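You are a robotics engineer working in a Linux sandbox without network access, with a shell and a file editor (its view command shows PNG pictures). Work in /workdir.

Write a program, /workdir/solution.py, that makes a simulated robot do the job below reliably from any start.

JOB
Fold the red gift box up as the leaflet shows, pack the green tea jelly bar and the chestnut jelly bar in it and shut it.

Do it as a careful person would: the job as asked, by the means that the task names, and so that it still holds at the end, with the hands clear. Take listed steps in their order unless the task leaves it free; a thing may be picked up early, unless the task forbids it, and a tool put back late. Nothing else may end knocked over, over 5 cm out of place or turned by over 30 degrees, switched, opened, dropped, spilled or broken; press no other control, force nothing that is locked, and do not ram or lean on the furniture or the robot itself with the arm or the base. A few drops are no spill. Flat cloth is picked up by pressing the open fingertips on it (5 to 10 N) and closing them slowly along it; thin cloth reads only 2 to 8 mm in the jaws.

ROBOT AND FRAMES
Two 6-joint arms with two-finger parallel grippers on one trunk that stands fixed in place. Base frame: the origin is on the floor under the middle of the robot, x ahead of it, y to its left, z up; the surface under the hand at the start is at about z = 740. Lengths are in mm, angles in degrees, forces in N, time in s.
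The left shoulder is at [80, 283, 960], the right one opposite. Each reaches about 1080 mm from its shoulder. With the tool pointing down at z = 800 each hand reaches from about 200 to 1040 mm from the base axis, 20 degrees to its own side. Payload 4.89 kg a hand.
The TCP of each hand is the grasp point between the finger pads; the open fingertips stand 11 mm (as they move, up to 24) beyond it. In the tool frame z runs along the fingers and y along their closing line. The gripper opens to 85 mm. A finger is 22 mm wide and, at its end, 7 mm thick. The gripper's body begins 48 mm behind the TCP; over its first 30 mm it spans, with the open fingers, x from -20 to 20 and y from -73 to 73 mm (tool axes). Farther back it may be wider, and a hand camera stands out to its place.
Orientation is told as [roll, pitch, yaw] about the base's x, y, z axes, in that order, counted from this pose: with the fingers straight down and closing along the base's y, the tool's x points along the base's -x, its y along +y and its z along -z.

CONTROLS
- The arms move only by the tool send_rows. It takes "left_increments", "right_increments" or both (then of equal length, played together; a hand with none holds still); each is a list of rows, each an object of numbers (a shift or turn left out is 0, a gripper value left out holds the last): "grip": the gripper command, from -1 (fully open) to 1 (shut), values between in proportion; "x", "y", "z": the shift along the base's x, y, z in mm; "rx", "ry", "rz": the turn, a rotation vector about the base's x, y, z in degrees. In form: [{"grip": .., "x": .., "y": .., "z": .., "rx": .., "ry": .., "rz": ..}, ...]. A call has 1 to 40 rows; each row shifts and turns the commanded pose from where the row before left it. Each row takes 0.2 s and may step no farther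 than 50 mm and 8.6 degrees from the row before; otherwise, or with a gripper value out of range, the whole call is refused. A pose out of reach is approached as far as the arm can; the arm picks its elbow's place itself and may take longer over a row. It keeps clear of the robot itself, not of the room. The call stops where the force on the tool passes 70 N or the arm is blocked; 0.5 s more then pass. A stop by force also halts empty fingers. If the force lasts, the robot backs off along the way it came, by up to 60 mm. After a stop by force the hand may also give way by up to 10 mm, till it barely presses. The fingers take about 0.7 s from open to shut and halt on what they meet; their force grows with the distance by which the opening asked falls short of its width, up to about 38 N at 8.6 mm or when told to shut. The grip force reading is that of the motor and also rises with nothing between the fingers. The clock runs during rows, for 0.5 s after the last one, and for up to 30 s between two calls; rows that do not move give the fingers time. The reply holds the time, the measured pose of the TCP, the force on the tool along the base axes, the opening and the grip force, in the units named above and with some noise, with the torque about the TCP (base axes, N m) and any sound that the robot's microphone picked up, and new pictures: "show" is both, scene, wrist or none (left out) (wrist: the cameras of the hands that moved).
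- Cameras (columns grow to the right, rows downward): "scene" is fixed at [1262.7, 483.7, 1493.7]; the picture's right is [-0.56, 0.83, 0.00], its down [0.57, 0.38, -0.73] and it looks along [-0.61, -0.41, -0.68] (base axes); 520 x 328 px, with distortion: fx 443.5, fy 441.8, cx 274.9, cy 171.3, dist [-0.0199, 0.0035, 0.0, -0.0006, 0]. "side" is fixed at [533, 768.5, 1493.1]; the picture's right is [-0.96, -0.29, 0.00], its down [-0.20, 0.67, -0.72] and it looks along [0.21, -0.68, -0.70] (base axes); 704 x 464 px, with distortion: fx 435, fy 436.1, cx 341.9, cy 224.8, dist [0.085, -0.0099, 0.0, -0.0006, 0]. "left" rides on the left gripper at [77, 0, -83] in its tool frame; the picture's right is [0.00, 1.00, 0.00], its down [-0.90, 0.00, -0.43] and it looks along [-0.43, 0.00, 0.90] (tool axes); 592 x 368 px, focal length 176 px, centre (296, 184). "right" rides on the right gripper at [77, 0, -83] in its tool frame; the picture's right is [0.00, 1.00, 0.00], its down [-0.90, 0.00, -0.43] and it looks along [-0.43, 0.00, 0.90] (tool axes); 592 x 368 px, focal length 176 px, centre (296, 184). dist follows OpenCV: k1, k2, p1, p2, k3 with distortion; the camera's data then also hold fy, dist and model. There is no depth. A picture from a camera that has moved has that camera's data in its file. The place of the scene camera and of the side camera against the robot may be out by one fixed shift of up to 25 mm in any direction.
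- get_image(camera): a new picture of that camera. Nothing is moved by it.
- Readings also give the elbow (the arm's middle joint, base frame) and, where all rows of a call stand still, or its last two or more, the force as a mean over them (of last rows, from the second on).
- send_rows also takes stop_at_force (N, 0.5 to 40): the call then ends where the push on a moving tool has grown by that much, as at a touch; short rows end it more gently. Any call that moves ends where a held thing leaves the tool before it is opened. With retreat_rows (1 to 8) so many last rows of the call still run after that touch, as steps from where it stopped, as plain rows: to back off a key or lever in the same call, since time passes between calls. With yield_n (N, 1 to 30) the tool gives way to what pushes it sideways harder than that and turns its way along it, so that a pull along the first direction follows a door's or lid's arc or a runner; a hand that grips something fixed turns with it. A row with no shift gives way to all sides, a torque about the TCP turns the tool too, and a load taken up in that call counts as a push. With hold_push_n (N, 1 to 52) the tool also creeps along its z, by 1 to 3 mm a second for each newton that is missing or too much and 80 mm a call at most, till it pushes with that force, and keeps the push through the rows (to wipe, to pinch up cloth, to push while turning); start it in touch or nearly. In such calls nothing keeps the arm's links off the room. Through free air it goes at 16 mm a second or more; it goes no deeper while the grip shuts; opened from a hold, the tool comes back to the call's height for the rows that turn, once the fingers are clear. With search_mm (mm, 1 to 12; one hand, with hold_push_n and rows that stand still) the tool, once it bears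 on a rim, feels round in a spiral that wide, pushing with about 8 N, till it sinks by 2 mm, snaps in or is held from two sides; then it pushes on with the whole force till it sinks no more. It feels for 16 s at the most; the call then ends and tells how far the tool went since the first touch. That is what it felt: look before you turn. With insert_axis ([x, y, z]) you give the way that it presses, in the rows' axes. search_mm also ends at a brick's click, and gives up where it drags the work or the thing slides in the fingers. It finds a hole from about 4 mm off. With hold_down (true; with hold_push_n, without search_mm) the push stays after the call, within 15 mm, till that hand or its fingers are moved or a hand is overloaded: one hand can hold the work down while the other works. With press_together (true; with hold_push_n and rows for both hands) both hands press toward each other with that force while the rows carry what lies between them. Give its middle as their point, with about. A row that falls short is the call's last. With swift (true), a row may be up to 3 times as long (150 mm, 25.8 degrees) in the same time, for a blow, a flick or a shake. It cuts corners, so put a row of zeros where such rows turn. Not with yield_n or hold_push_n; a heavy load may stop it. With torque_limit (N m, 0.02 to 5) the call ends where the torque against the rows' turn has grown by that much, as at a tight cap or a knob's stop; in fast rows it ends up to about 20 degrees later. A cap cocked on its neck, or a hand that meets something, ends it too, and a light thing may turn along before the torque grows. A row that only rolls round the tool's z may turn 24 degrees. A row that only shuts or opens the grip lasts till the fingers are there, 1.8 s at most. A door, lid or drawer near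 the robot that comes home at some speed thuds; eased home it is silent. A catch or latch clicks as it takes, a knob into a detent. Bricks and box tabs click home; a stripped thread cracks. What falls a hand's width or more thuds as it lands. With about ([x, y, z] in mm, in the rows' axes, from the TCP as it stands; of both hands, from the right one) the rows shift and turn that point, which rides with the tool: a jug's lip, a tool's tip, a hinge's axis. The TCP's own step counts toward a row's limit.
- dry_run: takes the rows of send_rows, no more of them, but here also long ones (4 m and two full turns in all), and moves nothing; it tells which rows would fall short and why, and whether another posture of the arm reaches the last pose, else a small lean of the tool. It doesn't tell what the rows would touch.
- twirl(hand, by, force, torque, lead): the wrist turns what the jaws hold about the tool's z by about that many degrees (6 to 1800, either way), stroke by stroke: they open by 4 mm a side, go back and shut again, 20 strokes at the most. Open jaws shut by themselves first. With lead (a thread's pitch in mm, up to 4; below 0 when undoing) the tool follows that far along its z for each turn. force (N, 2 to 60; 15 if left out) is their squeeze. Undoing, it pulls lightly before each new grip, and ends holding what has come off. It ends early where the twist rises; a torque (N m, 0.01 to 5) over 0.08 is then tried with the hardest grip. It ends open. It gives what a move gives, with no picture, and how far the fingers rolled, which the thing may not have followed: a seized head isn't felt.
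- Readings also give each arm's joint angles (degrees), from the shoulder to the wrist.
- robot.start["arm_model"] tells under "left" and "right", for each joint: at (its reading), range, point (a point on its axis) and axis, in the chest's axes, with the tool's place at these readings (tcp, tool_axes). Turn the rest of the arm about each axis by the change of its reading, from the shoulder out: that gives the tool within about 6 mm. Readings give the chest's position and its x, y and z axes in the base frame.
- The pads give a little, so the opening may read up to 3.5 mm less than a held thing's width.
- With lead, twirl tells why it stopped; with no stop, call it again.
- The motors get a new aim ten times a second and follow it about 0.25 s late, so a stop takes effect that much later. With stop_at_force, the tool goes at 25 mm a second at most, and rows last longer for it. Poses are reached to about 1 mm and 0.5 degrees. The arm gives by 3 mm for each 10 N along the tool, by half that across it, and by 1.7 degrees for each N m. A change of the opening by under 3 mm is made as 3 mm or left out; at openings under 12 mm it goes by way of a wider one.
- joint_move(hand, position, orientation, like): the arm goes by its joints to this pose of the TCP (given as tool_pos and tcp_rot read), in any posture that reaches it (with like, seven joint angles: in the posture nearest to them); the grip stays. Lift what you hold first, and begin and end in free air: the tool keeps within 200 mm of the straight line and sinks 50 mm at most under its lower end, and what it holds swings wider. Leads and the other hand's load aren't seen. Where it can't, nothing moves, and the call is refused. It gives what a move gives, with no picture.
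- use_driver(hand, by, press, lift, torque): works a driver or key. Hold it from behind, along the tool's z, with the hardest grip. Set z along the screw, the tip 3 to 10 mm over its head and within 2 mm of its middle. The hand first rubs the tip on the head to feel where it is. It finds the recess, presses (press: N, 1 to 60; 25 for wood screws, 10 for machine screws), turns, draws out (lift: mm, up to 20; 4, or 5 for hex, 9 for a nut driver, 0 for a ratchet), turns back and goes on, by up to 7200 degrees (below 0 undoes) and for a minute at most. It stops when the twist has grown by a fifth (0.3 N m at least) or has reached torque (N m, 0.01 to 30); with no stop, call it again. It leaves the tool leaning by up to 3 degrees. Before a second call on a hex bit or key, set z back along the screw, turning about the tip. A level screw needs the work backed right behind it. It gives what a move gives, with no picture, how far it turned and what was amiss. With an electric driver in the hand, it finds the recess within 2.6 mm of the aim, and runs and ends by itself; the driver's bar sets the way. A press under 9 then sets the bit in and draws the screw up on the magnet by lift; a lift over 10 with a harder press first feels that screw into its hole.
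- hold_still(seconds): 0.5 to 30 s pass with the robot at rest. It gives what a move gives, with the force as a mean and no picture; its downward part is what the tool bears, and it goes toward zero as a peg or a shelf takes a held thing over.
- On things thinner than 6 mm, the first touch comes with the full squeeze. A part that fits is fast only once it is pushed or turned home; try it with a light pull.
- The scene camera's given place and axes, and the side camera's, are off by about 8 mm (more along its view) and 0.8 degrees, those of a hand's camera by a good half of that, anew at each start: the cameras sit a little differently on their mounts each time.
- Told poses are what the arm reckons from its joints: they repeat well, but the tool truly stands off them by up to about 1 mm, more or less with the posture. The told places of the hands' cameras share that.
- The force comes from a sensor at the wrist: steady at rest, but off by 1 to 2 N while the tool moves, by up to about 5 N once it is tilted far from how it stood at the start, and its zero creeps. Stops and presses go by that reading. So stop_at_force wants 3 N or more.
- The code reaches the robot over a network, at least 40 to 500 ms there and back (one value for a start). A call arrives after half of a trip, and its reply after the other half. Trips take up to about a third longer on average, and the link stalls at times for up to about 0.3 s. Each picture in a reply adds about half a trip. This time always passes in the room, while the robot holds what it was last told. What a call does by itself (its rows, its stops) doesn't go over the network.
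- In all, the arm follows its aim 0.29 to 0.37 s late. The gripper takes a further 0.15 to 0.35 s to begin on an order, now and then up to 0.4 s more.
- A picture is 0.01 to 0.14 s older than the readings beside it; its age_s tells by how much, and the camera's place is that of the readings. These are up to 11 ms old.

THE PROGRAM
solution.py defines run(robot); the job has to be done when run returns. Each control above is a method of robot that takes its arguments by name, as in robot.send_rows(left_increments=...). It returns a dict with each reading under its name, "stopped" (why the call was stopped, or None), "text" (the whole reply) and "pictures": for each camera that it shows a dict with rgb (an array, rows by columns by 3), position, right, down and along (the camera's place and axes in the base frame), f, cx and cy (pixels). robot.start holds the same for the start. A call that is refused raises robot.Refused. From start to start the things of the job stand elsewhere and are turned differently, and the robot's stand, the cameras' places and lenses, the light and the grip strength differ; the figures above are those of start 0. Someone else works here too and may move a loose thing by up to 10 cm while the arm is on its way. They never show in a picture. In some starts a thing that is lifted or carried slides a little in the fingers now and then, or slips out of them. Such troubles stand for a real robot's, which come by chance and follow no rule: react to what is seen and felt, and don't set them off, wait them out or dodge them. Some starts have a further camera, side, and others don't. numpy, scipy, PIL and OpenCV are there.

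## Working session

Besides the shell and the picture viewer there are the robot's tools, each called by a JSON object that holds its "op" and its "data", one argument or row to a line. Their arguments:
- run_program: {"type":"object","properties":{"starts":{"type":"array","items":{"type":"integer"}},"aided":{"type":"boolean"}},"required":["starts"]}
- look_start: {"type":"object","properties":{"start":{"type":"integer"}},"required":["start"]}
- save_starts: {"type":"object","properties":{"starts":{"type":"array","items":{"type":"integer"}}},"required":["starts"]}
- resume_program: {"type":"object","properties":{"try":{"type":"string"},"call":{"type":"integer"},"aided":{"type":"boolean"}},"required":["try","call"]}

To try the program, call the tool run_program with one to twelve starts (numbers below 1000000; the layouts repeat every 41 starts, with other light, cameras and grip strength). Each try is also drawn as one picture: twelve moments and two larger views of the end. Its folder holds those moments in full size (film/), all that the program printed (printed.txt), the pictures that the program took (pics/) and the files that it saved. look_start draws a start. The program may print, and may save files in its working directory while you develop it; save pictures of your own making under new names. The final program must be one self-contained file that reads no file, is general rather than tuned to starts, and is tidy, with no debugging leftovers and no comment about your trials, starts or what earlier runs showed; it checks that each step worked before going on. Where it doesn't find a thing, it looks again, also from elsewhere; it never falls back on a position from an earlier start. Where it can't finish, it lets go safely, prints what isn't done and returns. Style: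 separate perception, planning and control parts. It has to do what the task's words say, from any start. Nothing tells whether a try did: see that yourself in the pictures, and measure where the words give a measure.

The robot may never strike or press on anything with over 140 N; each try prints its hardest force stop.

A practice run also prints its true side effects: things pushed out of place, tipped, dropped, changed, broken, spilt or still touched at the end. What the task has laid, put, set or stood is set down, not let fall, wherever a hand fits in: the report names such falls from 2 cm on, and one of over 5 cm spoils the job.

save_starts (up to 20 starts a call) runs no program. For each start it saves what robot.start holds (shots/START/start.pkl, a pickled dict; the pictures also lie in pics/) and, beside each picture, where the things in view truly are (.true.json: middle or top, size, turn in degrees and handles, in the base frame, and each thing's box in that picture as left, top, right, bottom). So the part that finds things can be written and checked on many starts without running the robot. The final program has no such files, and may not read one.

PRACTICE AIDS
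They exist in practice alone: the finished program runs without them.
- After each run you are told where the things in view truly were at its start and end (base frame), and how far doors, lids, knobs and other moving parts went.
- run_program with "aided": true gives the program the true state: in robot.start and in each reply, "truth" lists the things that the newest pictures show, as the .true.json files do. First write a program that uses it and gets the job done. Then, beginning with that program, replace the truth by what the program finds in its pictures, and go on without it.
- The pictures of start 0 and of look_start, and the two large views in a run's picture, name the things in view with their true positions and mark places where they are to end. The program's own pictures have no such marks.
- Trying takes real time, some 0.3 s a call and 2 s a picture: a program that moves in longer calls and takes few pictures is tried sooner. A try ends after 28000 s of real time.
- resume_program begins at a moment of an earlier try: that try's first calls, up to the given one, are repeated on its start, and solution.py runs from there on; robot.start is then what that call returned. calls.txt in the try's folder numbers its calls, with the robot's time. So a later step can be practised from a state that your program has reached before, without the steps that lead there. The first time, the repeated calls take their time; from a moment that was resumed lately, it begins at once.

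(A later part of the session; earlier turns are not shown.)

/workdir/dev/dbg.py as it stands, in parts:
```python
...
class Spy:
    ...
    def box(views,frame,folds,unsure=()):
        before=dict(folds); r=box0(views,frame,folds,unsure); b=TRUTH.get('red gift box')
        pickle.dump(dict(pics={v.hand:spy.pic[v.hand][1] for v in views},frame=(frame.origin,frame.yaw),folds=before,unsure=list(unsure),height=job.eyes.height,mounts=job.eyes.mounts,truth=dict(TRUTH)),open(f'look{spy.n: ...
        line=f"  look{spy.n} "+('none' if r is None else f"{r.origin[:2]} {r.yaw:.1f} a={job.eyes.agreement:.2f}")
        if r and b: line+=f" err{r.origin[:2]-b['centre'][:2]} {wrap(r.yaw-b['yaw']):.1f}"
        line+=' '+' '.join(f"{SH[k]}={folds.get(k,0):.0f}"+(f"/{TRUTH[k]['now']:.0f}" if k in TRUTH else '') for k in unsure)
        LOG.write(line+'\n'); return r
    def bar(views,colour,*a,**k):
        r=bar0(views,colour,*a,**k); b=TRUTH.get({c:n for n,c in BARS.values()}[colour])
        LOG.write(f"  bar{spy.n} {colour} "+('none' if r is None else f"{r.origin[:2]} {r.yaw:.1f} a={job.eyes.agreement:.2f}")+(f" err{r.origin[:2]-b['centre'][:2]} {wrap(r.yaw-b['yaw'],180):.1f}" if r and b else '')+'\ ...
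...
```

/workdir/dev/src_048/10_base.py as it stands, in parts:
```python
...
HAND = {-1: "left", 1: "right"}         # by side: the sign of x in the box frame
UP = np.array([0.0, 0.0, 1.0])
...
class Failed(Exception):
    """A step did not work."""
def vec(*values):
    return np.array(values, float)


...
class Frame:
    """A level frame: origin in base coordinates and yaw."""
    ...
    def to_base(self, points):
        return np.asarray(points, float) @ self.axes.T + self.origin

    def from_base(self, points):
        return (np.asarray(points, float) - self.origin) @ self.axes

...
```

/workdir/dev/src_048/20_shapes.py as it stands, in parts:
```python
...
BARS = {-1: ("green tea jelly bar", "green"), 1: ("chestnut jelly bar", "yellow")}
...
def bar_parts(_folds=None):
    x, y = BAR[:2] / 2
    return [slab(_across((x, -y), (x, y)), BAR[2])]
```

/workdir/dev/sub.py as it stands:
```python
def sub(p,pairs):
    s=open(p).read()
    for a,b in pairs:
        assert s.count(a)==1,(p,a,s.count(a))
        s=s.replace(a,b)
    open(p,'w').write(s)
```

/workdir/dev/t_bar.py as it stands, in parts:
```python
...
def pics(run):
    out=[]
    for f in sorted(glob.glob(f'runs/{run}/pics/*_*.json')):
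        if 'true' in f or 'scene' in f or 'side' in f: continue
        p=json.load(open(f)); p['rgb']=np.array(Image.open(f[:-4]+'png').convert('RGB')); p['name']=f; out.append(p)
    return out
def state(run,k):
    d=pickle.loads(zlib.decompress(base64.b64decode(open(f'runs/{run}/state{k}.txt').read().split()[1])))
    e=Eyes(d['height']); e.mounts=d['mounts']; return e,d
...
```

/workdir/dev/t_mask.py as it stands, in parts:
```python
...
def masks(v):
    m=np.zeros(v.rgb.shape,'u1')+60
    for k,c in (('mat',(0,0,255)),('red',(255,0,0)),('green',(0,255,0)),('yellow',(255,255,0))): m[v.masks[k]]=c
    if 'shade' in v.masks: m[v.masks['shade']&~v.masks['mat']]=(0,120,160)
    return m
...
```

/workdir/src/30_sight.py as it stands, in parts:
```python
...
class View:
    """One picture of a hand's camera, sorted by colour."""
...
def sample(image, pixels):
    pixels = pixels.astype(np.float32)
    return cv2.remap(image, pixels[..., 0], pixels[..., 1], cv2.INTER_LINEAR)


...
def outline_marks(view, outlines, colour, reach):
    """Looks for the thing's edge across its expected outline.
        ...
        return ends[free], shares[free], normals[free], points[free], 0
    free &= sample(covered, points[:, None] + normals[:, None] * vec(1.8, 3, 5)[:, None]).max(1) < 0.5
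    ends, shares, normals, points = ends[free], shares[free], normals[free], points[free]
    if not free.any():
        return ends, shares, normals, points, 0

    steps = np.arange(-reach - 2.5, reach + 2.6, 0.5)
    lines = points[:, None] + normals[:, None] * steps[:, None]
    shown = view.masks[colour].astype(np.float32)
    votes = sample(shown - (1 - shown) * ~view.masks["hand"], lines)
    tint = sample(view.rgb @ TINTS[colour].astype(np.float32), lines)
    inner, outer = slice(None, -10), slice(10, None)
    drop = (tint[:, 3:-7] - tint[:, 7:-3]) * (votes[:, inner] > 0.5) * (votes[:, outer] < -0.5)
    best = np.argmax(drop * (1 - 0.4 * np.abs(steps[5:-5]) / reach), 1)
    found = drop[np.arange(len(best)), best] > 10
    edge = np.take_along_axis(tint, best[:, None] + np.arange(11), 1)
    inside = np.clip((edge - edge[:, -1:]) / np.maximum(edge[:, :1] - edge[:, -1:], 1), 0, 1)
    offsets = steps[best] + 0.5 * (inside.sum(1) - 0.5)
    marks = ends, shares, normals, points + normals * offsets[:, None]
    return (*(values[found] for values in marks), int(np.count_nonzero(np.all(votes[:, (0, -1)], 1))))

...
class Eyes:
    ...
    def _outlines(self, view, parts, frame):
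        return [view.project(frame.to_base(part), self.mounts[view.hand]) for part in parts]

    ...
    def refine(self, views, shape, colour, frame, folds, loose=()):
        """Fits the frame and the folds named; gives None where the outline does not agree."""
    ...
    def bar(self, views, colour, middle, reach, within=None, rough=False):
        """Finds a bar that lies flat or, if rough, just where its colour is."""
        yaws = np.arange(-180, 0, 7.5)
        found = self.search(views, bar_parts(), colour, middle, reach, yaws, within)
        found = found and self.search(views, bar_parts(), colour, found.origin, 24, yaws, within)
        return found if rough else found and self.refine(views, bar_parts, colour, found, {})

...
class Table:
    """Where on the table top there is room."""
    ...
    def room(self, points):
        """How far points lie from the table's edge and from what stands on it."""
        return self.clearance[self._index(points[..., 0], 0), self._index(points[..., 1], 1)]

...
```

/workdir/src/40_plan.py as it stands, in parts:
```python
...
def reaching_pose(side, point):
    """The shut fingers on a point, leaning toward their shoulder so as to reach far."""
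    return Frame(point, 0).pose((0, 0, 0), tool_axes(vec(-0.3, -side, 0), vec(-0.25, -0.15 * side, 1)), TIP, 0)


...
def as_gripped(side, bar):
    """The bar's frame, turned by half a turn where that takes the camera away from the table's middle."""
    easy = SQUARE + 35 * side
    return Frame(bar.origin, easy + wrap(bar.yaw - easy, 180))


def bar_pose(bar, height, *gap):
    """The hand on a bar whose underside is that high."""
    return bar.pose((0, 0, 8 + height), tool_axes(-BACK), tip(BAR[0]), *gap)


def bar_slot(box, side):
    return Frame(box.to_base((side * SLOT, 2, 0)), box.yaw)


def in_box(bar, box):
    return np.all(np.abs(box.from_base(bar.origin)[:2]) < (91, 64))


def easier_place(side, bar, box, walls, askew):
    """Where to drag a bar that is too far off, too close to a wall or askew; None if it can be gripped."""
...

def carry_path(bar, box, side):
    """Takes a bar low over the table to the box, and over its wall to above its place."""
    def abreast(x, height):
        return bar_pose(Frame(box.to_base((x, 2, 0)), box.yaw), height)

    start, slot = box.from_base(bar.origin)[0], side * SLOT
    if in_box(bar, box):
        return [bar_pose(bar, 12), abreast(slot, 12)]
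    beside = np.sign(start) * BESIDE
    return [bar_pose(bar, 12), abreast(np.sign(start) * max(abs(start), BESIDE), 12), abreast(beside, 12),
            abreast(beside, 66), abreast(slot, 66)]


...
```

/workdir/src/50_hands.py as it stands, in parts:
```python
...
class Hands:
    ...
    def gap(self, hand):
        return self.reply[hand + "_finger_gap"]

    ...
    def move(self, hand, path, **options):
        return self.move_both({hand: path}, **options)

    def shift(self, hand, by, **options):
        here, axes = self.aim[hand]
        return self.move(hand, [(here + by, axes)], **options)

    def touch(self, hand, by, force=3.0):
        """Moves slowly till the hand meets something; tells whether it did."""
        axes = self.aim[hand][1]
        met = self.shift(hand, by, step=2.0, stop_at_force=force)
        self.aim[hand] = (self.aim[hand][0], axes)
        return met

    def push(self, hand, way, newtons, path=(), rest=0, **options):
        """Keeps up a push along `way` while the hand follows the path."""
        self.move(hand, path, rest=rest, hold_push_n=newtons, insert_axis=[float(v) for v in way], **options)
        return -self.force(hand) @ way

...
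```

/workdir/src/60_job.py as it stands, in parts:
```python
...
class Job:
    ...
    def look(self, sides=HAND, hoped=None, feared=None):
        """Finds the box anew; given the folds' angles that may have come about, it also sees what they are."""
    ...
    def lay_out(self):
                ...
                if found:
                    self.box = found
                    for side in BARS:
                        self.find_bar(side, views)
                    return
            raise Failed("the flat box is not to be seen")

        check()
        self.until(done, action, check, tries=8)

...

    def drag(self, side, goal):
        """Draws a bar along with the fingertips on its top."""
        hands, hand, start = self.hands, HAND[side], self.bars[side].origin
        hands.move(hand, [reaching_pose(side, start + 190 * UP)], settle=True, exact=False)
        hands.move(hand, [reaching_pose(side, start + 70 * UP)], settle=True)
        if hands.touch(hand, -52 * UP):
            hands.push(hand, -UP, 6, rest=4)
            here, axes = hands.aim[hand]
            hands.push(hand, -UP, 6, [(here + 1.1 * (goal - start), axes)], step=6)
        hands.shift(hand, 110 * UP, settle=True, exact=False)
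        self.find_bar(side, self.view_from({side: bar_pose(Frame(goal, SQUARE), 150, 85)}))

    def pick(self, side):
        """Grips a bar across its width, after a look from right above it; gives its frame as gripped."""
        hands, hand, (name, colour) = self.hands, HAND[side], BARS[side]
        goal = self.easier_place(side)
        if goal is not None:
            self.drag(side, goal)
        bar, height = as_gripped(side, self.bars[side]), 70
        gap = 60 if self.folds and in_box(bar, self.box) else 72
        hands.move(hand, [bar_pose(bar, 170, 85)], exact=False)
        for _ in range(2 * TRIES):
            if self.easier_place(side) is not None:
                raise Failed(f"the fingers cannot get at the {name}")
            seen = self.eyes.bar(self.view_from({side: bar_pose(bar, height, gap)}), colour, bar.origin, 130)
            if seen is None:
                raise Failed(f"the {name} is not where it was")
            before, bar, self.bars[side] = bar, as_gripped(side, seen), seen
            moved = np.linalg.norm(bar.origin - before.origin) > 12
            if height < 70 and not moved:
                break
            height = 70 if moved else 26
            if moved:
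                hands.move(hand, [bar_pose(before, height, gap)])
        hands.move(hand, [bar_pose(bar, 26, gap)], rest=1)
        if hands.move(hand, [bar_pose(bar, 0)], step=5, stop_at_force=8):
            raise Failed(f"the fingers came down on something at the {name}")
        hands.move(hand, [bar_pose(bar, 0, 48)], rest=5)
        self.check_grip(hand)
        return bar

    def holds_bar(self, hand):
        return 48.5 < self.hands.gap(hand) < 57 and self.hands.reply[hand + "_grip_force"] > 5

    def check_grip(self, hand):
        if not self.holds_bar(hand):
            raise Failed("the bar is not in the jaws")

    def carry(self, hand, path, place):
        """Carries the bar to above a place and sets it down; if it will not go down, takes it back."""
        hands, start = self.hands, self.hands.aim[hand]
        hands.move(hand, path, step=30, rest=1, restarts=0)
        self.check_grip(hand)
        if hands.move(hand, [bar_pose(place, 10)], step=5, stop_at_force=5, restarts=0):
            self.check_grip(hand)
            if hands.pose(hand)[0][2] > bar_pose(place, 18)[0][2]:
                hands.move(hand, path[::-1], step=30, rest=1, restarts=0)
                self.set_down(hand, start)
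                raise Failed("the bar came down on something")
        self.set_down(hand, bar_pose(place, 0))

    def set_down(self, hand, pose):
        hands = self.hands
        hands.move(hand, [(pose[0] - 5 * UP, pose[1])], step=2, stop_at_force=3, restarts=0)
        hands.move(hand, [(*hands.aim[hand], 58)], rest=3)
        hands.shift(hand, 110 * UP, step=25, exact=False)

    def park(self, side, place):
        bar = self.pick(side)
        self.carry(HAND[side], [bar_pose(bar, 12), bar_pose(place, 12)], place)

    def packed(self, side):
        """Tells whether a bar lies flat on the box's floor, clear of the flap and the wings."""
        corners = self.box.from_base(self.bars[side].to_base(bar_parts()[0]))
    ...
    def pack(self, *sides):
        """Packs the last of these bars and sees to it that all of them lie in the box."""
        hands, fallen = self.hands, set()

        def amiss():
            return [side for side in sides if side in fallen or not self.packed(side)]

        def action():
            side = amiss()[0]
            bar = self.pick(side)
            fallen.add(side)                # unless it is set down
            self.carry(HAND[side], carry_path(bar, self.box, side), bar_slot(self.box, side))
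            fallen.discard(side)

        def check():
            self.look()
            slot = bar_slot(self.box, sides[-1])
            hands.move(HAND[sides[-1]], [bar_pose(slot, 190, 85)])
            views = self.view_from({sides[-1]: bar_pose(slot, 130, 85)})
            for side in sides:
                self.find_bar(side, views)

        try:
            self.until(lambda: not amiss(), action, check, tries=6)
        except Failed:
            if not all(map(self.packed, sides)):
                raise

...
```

View /tmp/tb.png

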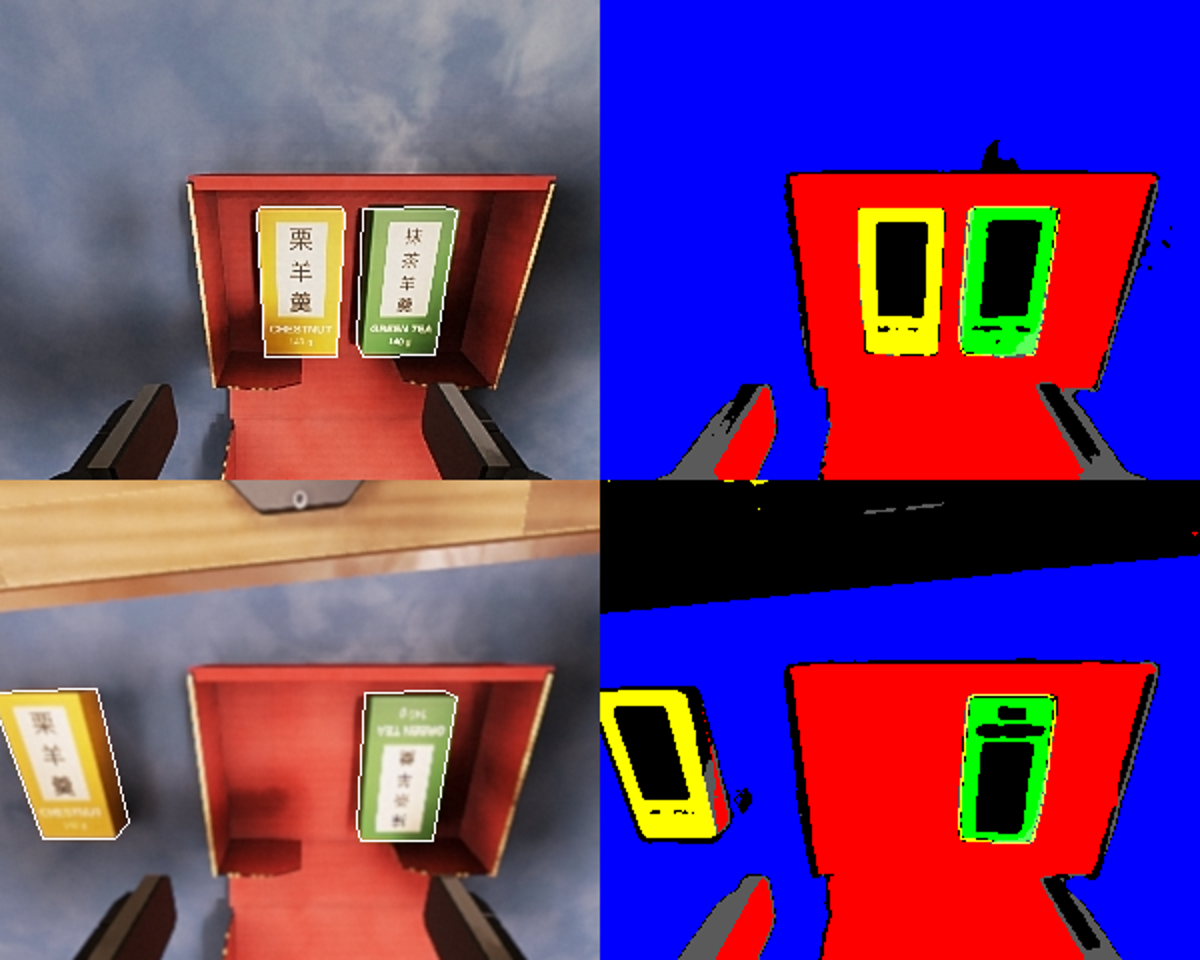

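```bash
cd /workdir; cat > /tmp/t.py <<'E'
import sys; sys.path.insert(0,'dev')
from t_bar import *
run='050_start23'; e,d=state(run,11); box=Frame(*d['box']); T=Table(d['corner'],d['free'])
p=[p for p in pics(run) if '316_right' in p['name']][0]; v=View('right',p)
print('room',T.room(bar_slot(box,1).origin),T.room(bar_slot(box,-1).origin), e.mounts)
for s,(nm,c) in BARS.items():
    r=e.bar([v],c,(T.near+320,-s*200),400,lambda q:T.room(q)>10,True); print(c,box.from_base(r.origin),r.yaw)
    f=e.refine([v],bar_parts,c,r,{}); print(f and box.from_base(f.origin),e.agreement)
    g=Frame(box.to_base((s*34,5,0)),-91.5)
    ends,sh,n,pts,tried=outline_marks(v,e._outlines(v,bar_parts(),g),c,3); O=e._outlines(v,bar_parts(),g)[0]
    ex=O[ends[:,0]]*(1-sh)+O[ends[:,1]]*sh; gap=np.sum((ex-pts)*n,1); print(tried,len(gap))
    for k in np.unique(ends,axis=0): m=(ends==k).all(1); print(k,n[m][0],gap[m])
E
python3 /tmp/t.py
```

```text
room 196.0 196.0 {'left': array([ 2.4, -1.2, -7.2, -0. , -0.4,  0.2]), 'right': array([ 2.1,  2.3, -1. ,  0.1, -0.2,  0.2])}
green [-12.  25.   0.] -7.5
None 0.09090909090909091
37 18
[0 3] [-0. -1.] [-0.1 -0.2 -0.2 -0.2 -0.2 -0.2 -0.2 -0.2 -0.2 -0.1 -0.3]
[5 1] [-1.   0.3] [1.5 1.8]
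[6 5] [-0.  1.] [1.5 0.3 0.6 0.7]
[7 6] [1.  0.2] [-0.4]
yellow [ 8.  25.6  0. ] -180.0
None 0.2222222222222222
43 47
[0 3] [-0. -1.] [1.  1.  1.  1.  1.  1.  1.  1.  1.1 1.1 1.1 1.1 1.1]
[5 4] [-1.   0.1] [ 0.8  0.7 -0.5 -0.6]
[6 5] [-0.  1.] [0.6 0.5 0.6 0.6 0.6 1. ]
[7 6] [1. 0.] [-0.1 -0.1 -0.2 -0.2 -0.2 -0.1 -0.1 -0.1 -0.2 -0.3 -0.3 -0.2 -0.   0.   0.  -0.1 -0.2 -0.1  0.1  0.   0.1  0.1  0.   0.1]
```

```bash
cd /workdir; cat > /tmp/e.py <<'E'
import sys; sys.path.insert(0,'dev')
from sub import sub
sub('src/30_sight.py',[
('''    shown = view.masks[colour].astype(np.float32)
    votes = sample(shown - (1 - shown) * ~view.masks["hand"], lines)
''','''    shown, hand = view.masks[colour], view.masks["hand"]
    votes = sample(shown.astype(np.float32) - (~shown & ~hand), lines)
    beyond = sample((~shown & (~hand | view.masks["red"])).astype(np.float32), lines) > 0.6
'''),
('(votes[:, inner] > 0.5) * (votes[:, outer] < -0.5)','(votes[:, inner] > 0.5) * beyond[:, outer]'),
('colour, found.origin, 24, yaws, within)','colour, found.origin, 60, yaws, within)'),
])
sub('src/40_plan.py',[
('''def carry_path(bar, box, side):''','''def fence_path(box, side):
    """A hand goes down beside the box, so that it stays where it is while a bar is dragged in it."""
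    return [reaching_pose(side, box.to_base((side * x, 0, z))) for x, z in ((135, 190), (125, 20), (106, 20))]


def carry_path(bar, box, side):'''),
])
s=open('src/60_job.py').read()
a=s.index('    def drag(self'); b=s.index('        bar, height = as_gripped(side, self.bars[side]), 70')
s=s[:a]+'''    def within_grasp(self, side):
        """Tells whether a bar can be gripped; if not, draws it to an easier place with the fingertips on its top."""
        hands, hand, start, goal = self.hands, HAND[side], self.bars[side].origin, self.easier_place(side)
        if goal is None:
            return True
        fence = fence_path(self.box, -side) if self.folds and in_box(self.bars[side], self.box) else None
        if fence:
            hands.move(HAND[-side], fence, step=25, rest=1)
        hands.move(hand, [reaching_pose(side, start + 190 * UP)], settle=True, exact=False)
        hands.move(hand, [reaching_pose(side, start + 70 * UP)], settle=True)
        if hands.touch(hand, -52 * UP):
            hands.push(hand, -UP, 6, rest=4)
            here, axes = hands.aim[hand]
            hands.push(hand, -UP, 6, [(here + 1.1 * (goal - start), axes)], step=6)
        hands.shift(hand, 110 * UP, settle=True, exact=False)
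        if fence:
            hands.move(HAND[-side], fence[::-1])
        return False

    def pick(self, side):
        """Grips a bar across its width, after a look from right above it; gives its frame as gripped."""
        hands, hand, (name, colour) = self.hands, HAND[side], BARS[side]
'''+s[b:]
a=s.index('    def carry(self'); b=s.index('    def set_down(self')
s=s[:a]+'''    def carry(self, hand, path, place):
        """Carries the bar to above a place and sets it down; if it cannot, brings it back out over the wall."""
        hands = self.hands
        try:
            hands.move(hand, path, step=30, rest=1, restarts=0)
            self.check_grip(hand)
            if hands.move(hand, [bar_pose(place, 10)], step=5, stop_at_force=5, restarts=0):
                self.check_grip(hand)
                if hands.aim[hand][0][2] > bar_pose(place, 18)[0][2]:
                    raise Failed("the bar came down on something")
        except Failed:
            here, axes = hands.aim[hand]
            if self.holds_bar(hand) and here[2] > bar_pose(place, 18)[0][2]:
                hands.move(hand, [(vec(*here[:2], path[-1][0][2]), axes), *path[-2:-4:-1]], step=30, restarts=0)
            raise
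        self.set_down(hand, bar_pose(place, 0))

'''+s[b:]
open('src/60_job.py','w').write(s)
sub('src/60_job.py',[
('''        bar = self.pick(side)
        self.carry(HAND[side], [bar_pose(bar, 12), bar_pose(place, 12)], place)
''','''        if self.within_grasp(side):
            bar = self.pick(side)
            self.carry(HAND[side], [bar_pose(bar, 12), bar_pose(place, 12)], place)
'''),
('''            bar = self.pick(side)
            fallen.add(side)                # unless it is set down
            self.carry(HAND[side], carry_path(bar, self.box, side), bar_slot(self.box, side))
            fallen.discard(side)
''','''            self.look()
            if self.within_grasp(side):
                bar = self.pick(side)
                fallen.add(side)            # unless it is set down
                self.carry(HAND[side], carry_path(bar, self.box, side), bar_slot(self.box, side))
                fallen.discard(side)
'''),
('action, check, tries=6)','action, check, tries=9)'),
('action, check, tries=8)','action, check, tries=12)'),
])
E
python3 /tmp/e.py; python3 /tmp/t.py | egrep 'green|yellow|None|^\[.*\] [0-9.]+$'; python3 dev/t_bar.py 050_start23 050_start13 050_start20 050_start12 050_start32 050_start4; for s in 19 4 9; do echo "--- $s"; grep -v '^[0-9]' runs/050_start$s/log.txt | awk '/== 2/{f=1} /== 11/{f=0} f' | egrep '==|=.*/' | awk '/^==/{print; next} {if($1!=p) print; p=$1}' | cut -c1-130; done
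```

```text
green [-39.4   4.2   0. ] -90.0
[-35.5   4.4   0. ] 1.588235294117647
yellow [36.6  2.4  0. ] -90.0
[34.   6.2  0. ] 1.2708333333333333
runs/050_start23/pics/293_left.json | green [-35.1   6. ] -90.0 -> [-34.5   5.4] a=2.76 | yellow [305.3 205.8] -150.0 -> [305.3 207.5] a=0.77
runs/050_start23/pics/316_right.json | green [-35.1   6. ] -90.0 -> [-35.5   4.4] a=1.59 | yellow [35.  2.] -90.0 -> [34.   6.1] a=1.27
runs/050_start13/pics/288_left.json | green [-35.   2.] -90.0 -> [-34.    4.6] a=2.21 | yellow [327.4 206.3] -112.5 -> [329.2 208.3] a=1.00
runs/050_start13/pics/305_right.json | green [-35.3   6. ] -90.0 -> [-35.2   4.1] a=1.68 | yellow [195.4   3. ] -97.5 -> [193.5   1.9] a=0.75
runs/050_start20/pics/333_left.json | green [-35.1   6. ] -90.0 -> [-34.   6.] a=2.09 | yellow [429.1 291.9] -90.0 -> [429.7 290.6] a=0.97
runs/050_start20/pics/351_right.json | green [-31.1   6.1] -90.0 -> [-33.6   4.6] a=1.61 | yellow [55.   2.7] -90.0 -> [54.7  5.2] a=1.66
runs/050_start12/pics/333_left.json | green [-35.2   6. ] -90.0 -> [-35.7   6.5] a=2.30 | yellow [331.2 325.2] -75.0 -> None a=0.00
runs/050_start12/pics/351_right.json | green [-35.4  10. ] -90.0 -> [-36.7   7.6] a=1.67 | yellow [51.   2.8] -90.0 -> [51.7  4.9] a=1.87
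runs/050_start32/pics/307_left.json | green [-211.8   19. ] -90.0 -> [-213.6   20.2] a=0.84 | yellow [394.4 224.5] -97.5 -> [396.4 225.6] a=0.67
runs/050_start32/pics/327_left.json | green [-35.2   6. ] -90.0 -> [-36.5   4.9] a=2.26 | yellow [394.4 224.5] -97.5 -> [396.2 225.5] a=0.70
runs/050_start4/pics/327_left.json | green [-35.3   6. ] -90.0 -> [-34.6   5.3] a=2.23 | yellow [297.1 272.6] -82.5 -> [301.4 272.7] a=0.64
runs/050_start4/pics/345_right.json | green [-35.   2.] -90.0 -> [-36.2   1.3] a=1.69 | yellow [55.   3.4] -90.0 -> [55.1  4. ] a=1.23
--- 19
== 2 fold the left side up after call 66 t=117.4
  look90 [596.8  -2.1] -90.1 a=0.98 err[-0.2  0.9] -0.1 LS=-1/2 LF=-0/0 LB=1/0
  look108 [597.2  -2.5] -90.0 a=0.97 err[-0.8  0.5] -0.0 LS=87/84 LF=-35/-32 LB=-34/-32
== 3 fold the right side up after call 108 t=203.8
  look126 [598.1  -2.3] -90.1 a=0.95 err[-0.9  0.7] -0.1 RS=88/84 RF=-35/-33 RB=-36/-35
== 4 fold the left ears in after call 126 t=239.6
  look143 [599.8  -2.2] -90.6 a=0.96 err[-0.2  0.8] 0.4 LB=92/90 LF=89/88 LS=82/81
== 5 fold the right ears in after call 143 t=293.2
  look160 [601.   -2.7] -90.7 a=0.97 err[-1.   0.3] 0.3 RB=92/90 RF=89/89 RS=86/82
== 6 fold the front wall over and lock its tabs after call 160 t=348.9
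  look193 [597.3   0.8] -90.2 a=1.00 err[-0.7  0.8] -0.2 FW=89/90 WT=87/87 IW=92/92 LS=91/89 RS=92/89
== 7 crease the left wing after call 193 t=418.2
  look214 [539.4   1.8] -90.6 a=1.00 err[-0.6  0.8] 0.4 LW=92/87
== 8 crease the right wing after call 214 t=459.7
  look232 [539.7   2.1] -90.8 a=0.99 err[-0.3  1.1] 0.2 RW=92/87
== 9 crease the flap after call 232 t=492.8
  look252 [539.5   2.7] -91.0 a=1.00 err[-0.5  0.7] -0.0 FL=59/57
== 10 fold the back wall up after call 252 t=532.1
  look270 [563.5   0.2] -91.2 a=0.98 err[-0.5  1.2] -0.2 BW=27/28 LID=0/-1
--- 4
== 2 fold the left side up after call 79 t=128.1
  look97 [647.7  -3.3] -90.4 a=0.98 err[-1.3 -0.3] -0.4 LS=87/83 LF=-27/-26 LB=-28/-26
== 3 fold the right side up after call 97 t=164.6
  look115 [648.6  -3. ] -90.4 a=0.98 err[-0.4 -1. ] -0.4 RS=88/84 RF=-34/-32 RB=-35/-33
== 4 fold the left ears in after call 115 t=196.6
  look132 [650.   -3.1] -90.7 a=0.97 err[-1.  -0.1] 0.3 LB=92/89 LF=92/90 LS=80/79
== 5 fold the right ears in after call 132 t=248.3
  look150 [651.5  -3.2] -90.6 a=0.98 err[-0.5 -0.2] -0.6 RB=92/95 RF=91/89 RS=85/81
== 6 fold the front wall over and lock its tabs after call 150 t=302.0
  look186 [649.3  -1.4] -90.6 a=0.98 err[-0.7 -0.4] -0.6 FW=90/90 WT=87/86 IW=92/93 LS=88/89 RS=91/89
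== 7 crease the left wing after call 186 t=370.1
  look206 [538.5   6.2] -92.6 a=0.97 err[-0.5 -0.8] 0.4 LW=92/87
== 8 crease the right wing after call 206 t=407.2
  look227 [536.2   0.4] -92.8 a=0.97 err[-0.8 -0.6] 0.2 RW=92/87
== 9 crease the flap after call 227 t=442.2
  look247 [536.2   1. ] -93.0 a=0.98 err[-0.8 -0. ] 0.0 FL=58/57
== 10 fold the back wall up after call 247 t=477.0
  look265 [563.9  -0.7] -93.9 a=0.98 err[-1.1 -0.7] 0.1 BW=26/27 LID=0/-1
--- 9
== 2 fold the left side up after call 66 t=98.4
  look84 [596.2  -2.6] -90.4 a=0.99 err[-0.8  0.4] -0.4 LS=84/84 LF=-31/-32 LB=-35/-34
== 3 fold the right side up after call 84 t=132.8
  look102 [596.8  -2.7] -90.4 a=0.97 err[-0.2  0.3] -0.4 RS=88/84 RF=-34/-32 RB=-35/-34
== 4 fold the left ears in after call 102 t=163.2
  look119 [597.7  -2.5] -90.3 a=0.97 err[-0.3  0.5] -0.3 LB=89/89 LF=91/89 LS=81/82
== 5 fold the right ears in after call 119 t=214.9
  look136 [597.9  -2.8] -91.3 a=0.99 err[-1.1  0.2] -0.3 RB=92/89 RF=89/89 RS=85/82
== 6 fold the front wall over and lock its tabs after call 136 t=266.4
  look169 [600.7  -3.9] -91.3 a=0.99 err[-0.3  0.1] -0.3 FW=89/90 WT=87/86 IW=92/93 LS=88/89 RS=90/89
== 7 crease the left wing after call 169 t=326.9
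  look189 [537.4   2.7] -91.8 a=0.99 err[-0.6 -0.3] 0.2 LW=91/87
== 8 crease the right wing after call 189 t=363.3
  look207 [537.7   3. ] -91.9 a=0.99 err[-0.3 -0. ] 0.1 RW=91/87
== 9 crease the flap after call 207 t=394.0
  look227 [537.8   3.4] -92.0 a=0.99 err[-0.2  0.4] 0.0 FL=58/58
== 10 fold the back wall up after call 227 t=427.7
  look245 [564.8  -0.7] -92.8 a=0.98 err[-0.2  0.3] 0.2 BW=26/27 LID=-1/-1
```

```bash
cd /workdir && wc -l src/*.py && cat src/10_base.py src/20_shapes.py
```

```text
   61 src/10_base.py
   63 src/20_shapes.py
  283 src/30_sight.py
  323 src/40_plan.py
  132 src/50_hands.py
  531 src/60_job.py
   17 src/70_run.py
 1410 total
"""Folds the red gift box, packs the two jelly bars in it and shuts it.

Parts: the shapes of the things, perception, planning, control, and the job that ties them together.
Lengths are in mm, angles in degrees, forces in N.
"""
import re

import cv2
import numpy as np
from scipy import ndimage
from scipy.spatial.transform import Rotation

HAND = {-1: "left", 1: "right"}         # by side: the sign of x in the box frame
UP = np.array([0.0, 0.0, 1.0])
DOWN = np.diag([-1.0, 1.0, -1.0])       # tool axes at roll = pitch = yaw = 0
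ROUGH_TABLE_HEIGHT = 740.0              # until it is seen and felt
GIVE = 0.3                              # mm for each N along the tool


class Failed(Exception):
    """A step did not work."""


def vec(*values):
    return np.array(values, float)


def sin(degrees):
    return np.sin(np.radians(degrees))


def cos(degrees):
    return np.cos(np.radians(degrees))


def wrap(degrees, period=360.0):
    return (degrees + period / 2) % period - period / 2


def turn(degrees):
    """Rotation matrix about z."""
    return vec((cos(degrees), -sin(degrees), 0), (sin(degrees), cos(degrees), 0), (0, 0, 1))


class Frame:
    """A level frame: origin in base coordinates and yaw."""

    def __init__(self, origin, yaw):
        self.origin, self.yaw = np.array(origin, float), float(yaw)
        self.axes = turn(yaw)

    def to_base(self, points):
        return np.asarray(points, float) @ self.axes.T + self.origin

    def from_base(self, points):
        return (np.asarray(points, float) - self.origin) @ self.axes

    def pose(self, point, axes, tool_point, *gap):
        """The TCP pose that puts tool_point at point, with the jaws' opening if one is given."""
        axes = self.axes @ axes
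        return (self.to_base(point) - axes @ tool_point, axes, *gap)


# ======================================================================================
# The things. Box frame: origin under the middle of the box's floor, x to its right,
# y toward the lid, z up. A fold's angle is 0 when flat and grows as it is folded in.
# ======================================================================================

CARD = 1.5
BAR = vec(52, 100, 23)
BARS = {-1: ("green tea jelly bar", "green"), 1: ("chestnut jelly bar", "yellow")}


def _across(*half):
    """An outline that is the same on both sides, from its right half."""
    return list(half) + [(-x, y) for x, y in reversed(half)]


# name: (the panel it hangs on, a point of its crease, the way it lies from there, its outline when flat)
PANELS = {
    "floor": (None, (0, 0), (0, 0), _across((91, -64.5), (91, 64.5))),
    "front wall": ("floor", (0, -64.5), (0, -1), _across((91, -116.5), (91, -64.5))),
    "wall top": ("front wall", (0, -116.5), (0, -1), _across((88.5, -121.5), (91, -116.5))),
    "inner wall": ("wall top", (0, -121.5), (0, -1), _across((86.3, -172), (88.5, -121.5))),
    "back wall": ("floor", (0, 64.5), (0, 1), _across((91, 64.5), (91, 116.6))),
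    "lid": ("back wall", (0, 116.6), (0, 1), _across((87.5, 116.6), (87.5, 238.7))),
    "flap": ("lid", (0, 238.7), (0, 1), _across((84.7, 238.7), (71.5, 283.5))),
}
for _side, _name in HAND.items():
    for _panel, (_parent, *_plan) in {
        "side": ("floor", (91, 0), (1, 0), (91, -62.25), (143, -62.25), (143, 62.25), (91, 62.25)),
        "front ear": (_name + " side", (0, -62.25), (0, -1),
                      (92.5, -122.7), (132.7, -122.7), (142, -101), (142, -62.25), (92.5, -62.25)),
        "back ear": (_name + " side", (0, 62.25), (0, 1),
                     (92.5, 62.25), (142, 62.25), (142, 98), (132.7, 119.5), (92.5, 119.5)),
        "wing": ("lid", (87.5, 0), (1, 0), (87.5, 120), (103, 125.5), (114, 137), (124, 152), (133.5, 174),
                 (133.5, 216.7), (87.5, 235.3)),
        "tab": ("inner wall", (0, -172), (0, -1), (33, -173.7), (67, -173.7), (67, -165), (33, -165)),
    }.items():
        _crease, _way, *_outline = [(_side * x, y) for x, y in _plan]
        PANELS[f"{_name} {_panel}"] = (_parent, _crease, _way, _outline)


def slab(outline, thickness):
    return vec(*[(x, y, z) for z in (0, thickness) for x, y in outline])


def box_parts(folds):
    """The corners of each panel in the box frame, for the angles of the folds."""
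    placed, parts = {None: (np.eye(3), np.zeros(3))}, []
    for name, (parent, crease, (dx, dy), outline) in PANELS.items():
        axes, shift = placed[parent]
        if folds.get(name):
            hinge = vec(*crease, CARD / 2)
            bend = Rotation.from_rotvec(folds[name] * vec(dy, -dx, 0), degrees=True).as_matrix()
            axes, shift = axes @ bend, shift + axes @ (hinge - bend @ hinge)
        placed[name] = axes, shift
        parts.append(slab(outline, CARD) @ axes.T + shift)
    return parts


def bar_parts(_folds=None):
    x, y = BAR[:2] / 2
    return [slab(_across((x, -y), (x, y)), BAR[2])]
```

```bash
cd /workdir && cat src/30_sight.py
```

```text
# ======================================================================================
# Perception: the known shapes are fitted to the outlines that the hand cameras see.
# ======================================================================================

class View:
    """One picture of a hand's camera, sorted by colour."""

    def __init__(self, hand, picture):
        self.hand = hand
        self.position = vec(*picture["position"])
        self.axes = np.stack([picture[key] for key in ("right", "down", "along")], 1)
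        self.focal, self.middle = picture["f"], vec(picture["cx"], picture["cy"]) - 0.5
        self.rgb = np.asarray(picture["rgb"], np.float32)
        red, green, blue = cv2.split(cv2.GaussianBlur(self.rgb, (0, 0), 0.7))
        total = red + green + blue + 30
        blueness = (blue - red) / total
        bluish = blueness[(blueness > 0.01) & (total > 250)]
        blueness -= (np.median(bluish) if len(bluish) > 2000 else 0.08) - 0.1       # takes the colour cast out
        self.masks = {
            "red": ((red - 2 * green + blue) / total > 0.08) & (blueness < -0.12),
            "green": ((green - red) / total > 0.03) & ((green - blue) / total > 0.06),
            "yellow": ((green - blue) / total > 0.13) & (red > green) & (red < 2 * green - blue),
            "mat": (blueness > 0.045) & (blue > green) & (total > 90),
            "hand": (blueness < 0.005) & (total < 230),
        }

    def camera(self, mount):
        """Place and axes, with the mount's error (a shift and a small turn) taken out."""
        return (self.position + self.axes @ mount[:3],
                self.axes @ Rotation.from_rotvec(mount[3:], degrees=True).as_matrix())

    def project(self, points, mount):
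        position, axes = self.camera(mount)
        seen = (points - position) @ axes
        return self.middle + self.focal * seen[..., :2] / np.maximum(seen[..., 2:], 10.0)

    def votes(self, colour):
        """For each pixel: 1 where it shows that colour, -1 where it shows what the thing would hide."""
        behind = self.masks["mat"] if colour == "red" else self.masks["mat"] | self.masks["red"]
        return self.masks[colour].astype(np.float32) - behind


def sample(image, pixels):
    pixels = pixels.astype(np.float32)
    return cv2.remap(image, pixels[..., 0], pixels[..., 1], cv2.INTER_LINEAR)


def paint(shape, outlines):
    """A mask of the convex hulls of the outlines, given as (column, row)."""
    mask = np.zeros(shape, np.uint8)
    for outline in outlines:
        cv2.fillConvexPoly(mask, cv2.convexHull(np.round(16 * outline).astype(np.int32)), 1, shift=4)
    return mask


def outline_marks(view, outlines, colour, reach):
    """Looks for the thing's edge across its expected outline.

    Gives for each edge point found the corners it lies between, how far between them, the outline's
    normal and the point itself; and at how many places the outline was looked for.
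    """
    covered = paint(view.rgb.shape[:2], outlines).astype(np.float32)
    ends, shares, normals, first = [], [], [], 0
    for outline in outlines:
        hull = cv2.convexHull(outline.astype(np.float32), returnPoints=False)[:, 0]
        for a, b in zip(hull, np.roll(hull, -1)):
            along = outline[b] - outline[a]
            length = np.linalg.norm(along)
            if 5 < length < 1000:
                for share in np.linspace(2.5 / length, 1 - 2.5 / length, int(length / 3)):
                    ends.append((first + a, first + b))
                    shares.append([share])
                    normals.append(vec(along[1], -along[0]) / length)
        first += len(outline)
    ends, shares = np.array(ends, int).reshape(-1, 2), np.reshape(shares, (-1, 1))
    normals, corners = np.reshape(normals, (-1, 2)), np.concatenate(outlines)
    points = corners[ends[:, 0]] * (1 - shares) + corners[ends[:, 1]] * shares
    free = np.all((points > 4) & (points < vec(*covered.shape[::-1]) - 5), 1)
    if not free.any():
        return ends[free], shares[free], normals[free], points[free], 0
    free &= sample(covered, points[:, None] + normals[:, None] * vec(1.8, 3, 5)[:, None]).max(1) < 0.5
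    ends, shares, normals, points = ends[free], shares[free], normals[free], points[free]
    if not free.any():
        return ends, shares, normals, points, 0

    steps = np.arange(-reach - 2.5, reach + 2.6, 0.5)
    lines = points[:, None] + normals[:, None] * steps[:, None]
    shown, hand = view.masks[colour], view.masks["hand"]
    votes = sample(shown.astype(np.float32) - (~shown & ~hand), lines)
    beyond = sample((~shown & (~hand | view.masks["red"])).astype(np.float32), lines) > 0.6
    tint = sample(view.rgb @ TINTS[colour].astype(np.float32), lines)
    inner, outer = slice(None, -10), slice(10, None)
    drop = (tint[:, 3:-7] - tint[:, 7:-3]) * (votes[:, inner] > 0.5) * beyond[:, outer]
    best = np.argmax(drop * (1 - 0.4 * np.abs(steps[5:-5]) / reach), 1)
    found = drop[np.arange(len(best)), best] > 10
    edge = np.take_along_axis(tint, best[:, None] + np.arange(11), 1)
    inside = np.clip((edge - edge[:, -1:]) / np.maximum(edge[:, :1] - edge[:, -1:], 1), 0, 1)
    offsets = steps[best] + 0.5 * (inside.sum(1) - 0.5)
    marks = ends, shares, normals, points + normals * offsets[:, None]
    return (*(values[found] for values in marks), int(np.count_nonzero(np.all(votes[:, (0, -1)], 1))))


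TINTS = {"red": vec(1, 0, -1), "green": vec(-0.5, 1, -0.5), "yellow": vec(0, 1, -1)}
CELL = 4.0                              # of the maps of the table top


def map_cells(middle, reach):
    """A square of points on the table top, rows along x and columns along y."""
    steps = np.arange(-int(reach / CELL), int(reach / CELL) + 1) * CELL
    return middle + np.stack([*np.meshgrid(steps, steps, indexing="ij"), np.zeros((len(steps),) * 2)], -1)


class Eyes:
    """Finds the table, the box and the bars; knows the table's height and how the cameras sit."""

    def __init__(self, table_height):
        self.height = table_height
        self.mounts = {hand: np.zeros(6) for hand in HAND.values()}
        self.agreement = 0.0            # of the last outline fitted

    def _mapped(self, view, image, cells):
        return sample(image.astype(np.float32), view.project(cells, self.mounts[view.hand]))

    def _outlines(self, view, parts, frame):
        return [view.project(frame.to_base(part), self.mounts[view.hand]) for part in parts]

    def search(self, views, parts, colour, middle, reach, yaws, within=None):
        """The frame, up to `reach` from the middle, whose shape covers most of that colour."""
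        middle, shapes = vec(*middle[:2], self.height), {}
        for view in views:
            camera = view.camera(self.mounts[view.hand])[0] - middle
            for yaw in yaws:
                turned = [part @ turn(yaw).T for part in parts]
                shapes[view, yaw] = [(camera + (part - camera) * camera[2] / (camera[2] - part[:, 2:]))[:, 1::-1] / CELL
                                     for part in turned]
        half = min(150, int(max(np.abs(outline).max() for shape in shapes.values() for outline in shape)) + 1)
        cells = map_cells(middle, reach + half * CELL)
        maps = {view: self._mapped(view, view.votes(colour), cells) for view in views}
        places = cells[half:-half, half:-half]
        best = 0.0, None
        for yaw in yaws:
            stencils = {view: paint((2 * half + 1,) * 2, [outline + half for outline in shapes[view, yaw]])
                        for view in views}
            scores = sum(cv2.matchTemplate(maps[view], stencil.astype(np.float32), cv2.TM_CCORR)
                         for view, stencil in stencils.items())
            if within:
                scores = scores * within(places)
            if scores.max() > best[0]:
                best = scores.max(), Frame(places[np.unravel_index(scores.argmax(), scores.shape)], yaw)
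        return best[1]

    def _fit(self, views, colour, model, values, spreads, reaches):
        """Adjusts the values of model(values) -> (parts in the base frame, mounts) to the edges seen.

        Gives them with the share of the visible outline that agrees.
        """
        first, values, agreeing, tried = vec(*values), vec(*values), 0, 0
        for reach in reaches:
            parts, mounts = model(values)
            marks = [outline_marks(view, [view.project(part, mounts[view.hand]) for part in parts], colour, reach)
                     for view in views]

            def misses(trial):
                parts, mounts = model(trial)
                corners, gaps = np.concatenate(parts), []
                for view, (ends, shares, normals, points, _) in zip(views, marks):
                    pixels = view.project(corners, mounts[view.hand])
                    expected = pixels[ends[:, 0]] * (1 - shares) + pixels[ends[:, 1]] * shares
                    gaps.append(np.sum((expected - points) * normals, 1))
                return np.concatenate(gaps)

            gaps = misses(values)
            slopes = np.stack([(misses(values + 0.05 * unit) - gaps) / 0.05 for unit in np.eye(len(values))], 1)
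            step, stiffness = np.zeros(len(values)), 1 / vec(*spreads) ** 2
            for _ in range(8):
                weights = 1 / (1 + ((gaps + slopes @ step) * 6 / reach) ** 2)
                step = -np.linalg.solve(slopes.T @ (slopes * weights[:, None]) + np.diag(stiffness),
                                        slopes.T @ (gaps * weights) + stiffness * (values - first))
            values = values + step
            agreeing, tried = np.count_nonzero(np.abs(gaps + slopes @ step) < 1.2), sum(m[-1] for m in marks)
        return values, agreeing / max(tried, 25)

    def calibrate(self, views, frame, felt=False):
        """Learns the cameras' mounts and, unless it was felt, the table's height from the flat blank."""
        flat = box_parts({})

        def model(values):
            placed = Frame((*values[:2], values[3]), values[2])
            return [placed.to_base(part) for part in flat], dict(zip(HAND.values(), values[4:].reshape(2, 6)))

        values = [*frame.origin[:2], frame.yaw, self.height, *np.concatenate(list(self.mounts.values()))]
        spreads = [100, 100, 30, 0.01 if felt else 20] + 2 * [3, 3, 3, 0.4, 0.4, 0.4]
        values, agreement = self._fit(views, "red", model, values, spreads, (12, 8, 5, 3, 3))
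        if agreement < 0.65:
            return None
        self.height, self.mounts = values[3], model(values)[1]
        return Frame((*values[:2], self.height), values[2])

    def refine(self, views, shape, colour, frame, folds, loose=()):
        """Fits the frame and the folds named; gives None where the outline does not agree."""
        def model(values):
            placed = Frame((*values[:2], self.height), values[2])
            return [placed.to_base(part) for part in shape({**folds, **dict(zip(loose, values[3:]))})], self.mounts

        values = [*frame.origin[:2], frame.yaw] + [folds.get(name, 0.0) for name in loose]
        values, agreement = self._fit(views, colour, model, values, [30, 30, 10] + [2] * len(loose), (8, 5, 3, 3))
        self.agreement = agreement
        if agreement < 0.55:
            return None
        folds.update(zip(loose, values[3:]))
        return Frame((*values[:2], self.height), values[2])

    def _likeliest_angle(self, views, frame, folds, name):
        """Tries a fold at all angles; keeps the expected one unless the pictures speak against it."""
        expected, votes = folds.get(name, 0.0), [view.votes("red") for view in views]

        def score(angle):
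            parts = box_parts({**folds, name: angle})
            return sum(float(np.sum(vote * paint(vote.shape, self._outlines(view, parts, frame))))
                       for view, vote in zip(views, votes)) - 1.5 * abs(angle - expected)
        return max([expected, *range(-50 if "ear" in name else 0, 131, 10)], key=score)

    def box(self, views, frame, folds, unsure=()):
        """Finds the box near where it was; corrects the angles in `folds` that are named as unsure."""
        for reach, yaws in ((24, range(-6, 7, 3)), (140, range(-45, 46, 3))):
            found = self.search(views, box_parts(folds), "red", frame.origin, reach, frame.yaw + vec(*yaws))
            if found is None:
                continue
            angles = dict(folds)
            found = self.refine(views, box_parts, "red", found, angles) or found
            for name in unsure:
                angles[name] = self._likeliest_angle(views, found, angles, name)
            found = self.refine(views, box_parts, "red", found, angles, unsure)
            if found and (self.agreement > 0.8 or reach > 100):
                folds.update(angles)
                return found
        return None

    def bar(self, views, colour, middle, reach, within=None, rough=False):
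        """Finds a bar that lies flat or, if rough, just where its colour is."""
        yaws = np.arange(-180, 0, 7.5)
        found = self.search(views, bar_parts(), colour, middle, reach, yaws, within)
        found = found and self.search(views, bar_parts(), colour, found.origin, 60, yaws, within)
        return found if rough else found and self.refine(views, bar_parts, colour, found, {})

    def table(self, views, blank):
        """Maps the free part of the table top: the mat, and what lies flat or small on it."""
        middle = vec(700, 0, self.height)
        cells = map_cells(middle, 720)
        mat = np.max([self._mapped(view, view.masks["mat"], cells) for view in views], 0) > 0.5
        mat = ndimage.binary_opening(mat, iterations=2)
        free = mat | (paint(mat.shape, [(blank.to_base(part) - cells[0, 0])[:, 1::-1] / CELL
                                        for part in box_parts({})]) > 0)
        labels, _ = ndimage.label(ndimage.binary_closing(free, iterations=2))
        free = labels == np.bincount(labels[labels > 0], minlength=1).argmax()
        free = ndimage.binary_fill_holes(ndimage.binary_closing(free, np.ones((13, 13))))
        return Table(cells[0, 0], free)


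class Table:
    """Where on the table top there is room."""

    def __init__(self, corner, free):
        self.corner = corner
        self.clearance = CELL * ndimage.distance_transform_edt(np.pad(free, 1))[1:-1, 1:-1]
        starts = free.argmax(0)
        first = int(np.median(starts[free.any(0)]))
        self.near = corner[0] + CELL * first
        beyond = ~free[first + 40:]
        self.ends = np.where(free[first + 40], self.near + CELL * (39 + beyond.argmax(0)), np.inf)

    def _index(self, values, axis):
        return np.clip(np.round((values - self.corner[axis]) / CELL).astype(int), 0, len(self.ends) - 1)

    def room(self, points):
        """How far points lie from the table's edge and from what stands on it."""
        return self.clearance[self._index(points[..., 0], 0), self._index(points[..., 1], 1)]

    def far(self, ys):
        """How far along x the table is free at each y."""
        return self.ends[self._index(ys, 1)]
```

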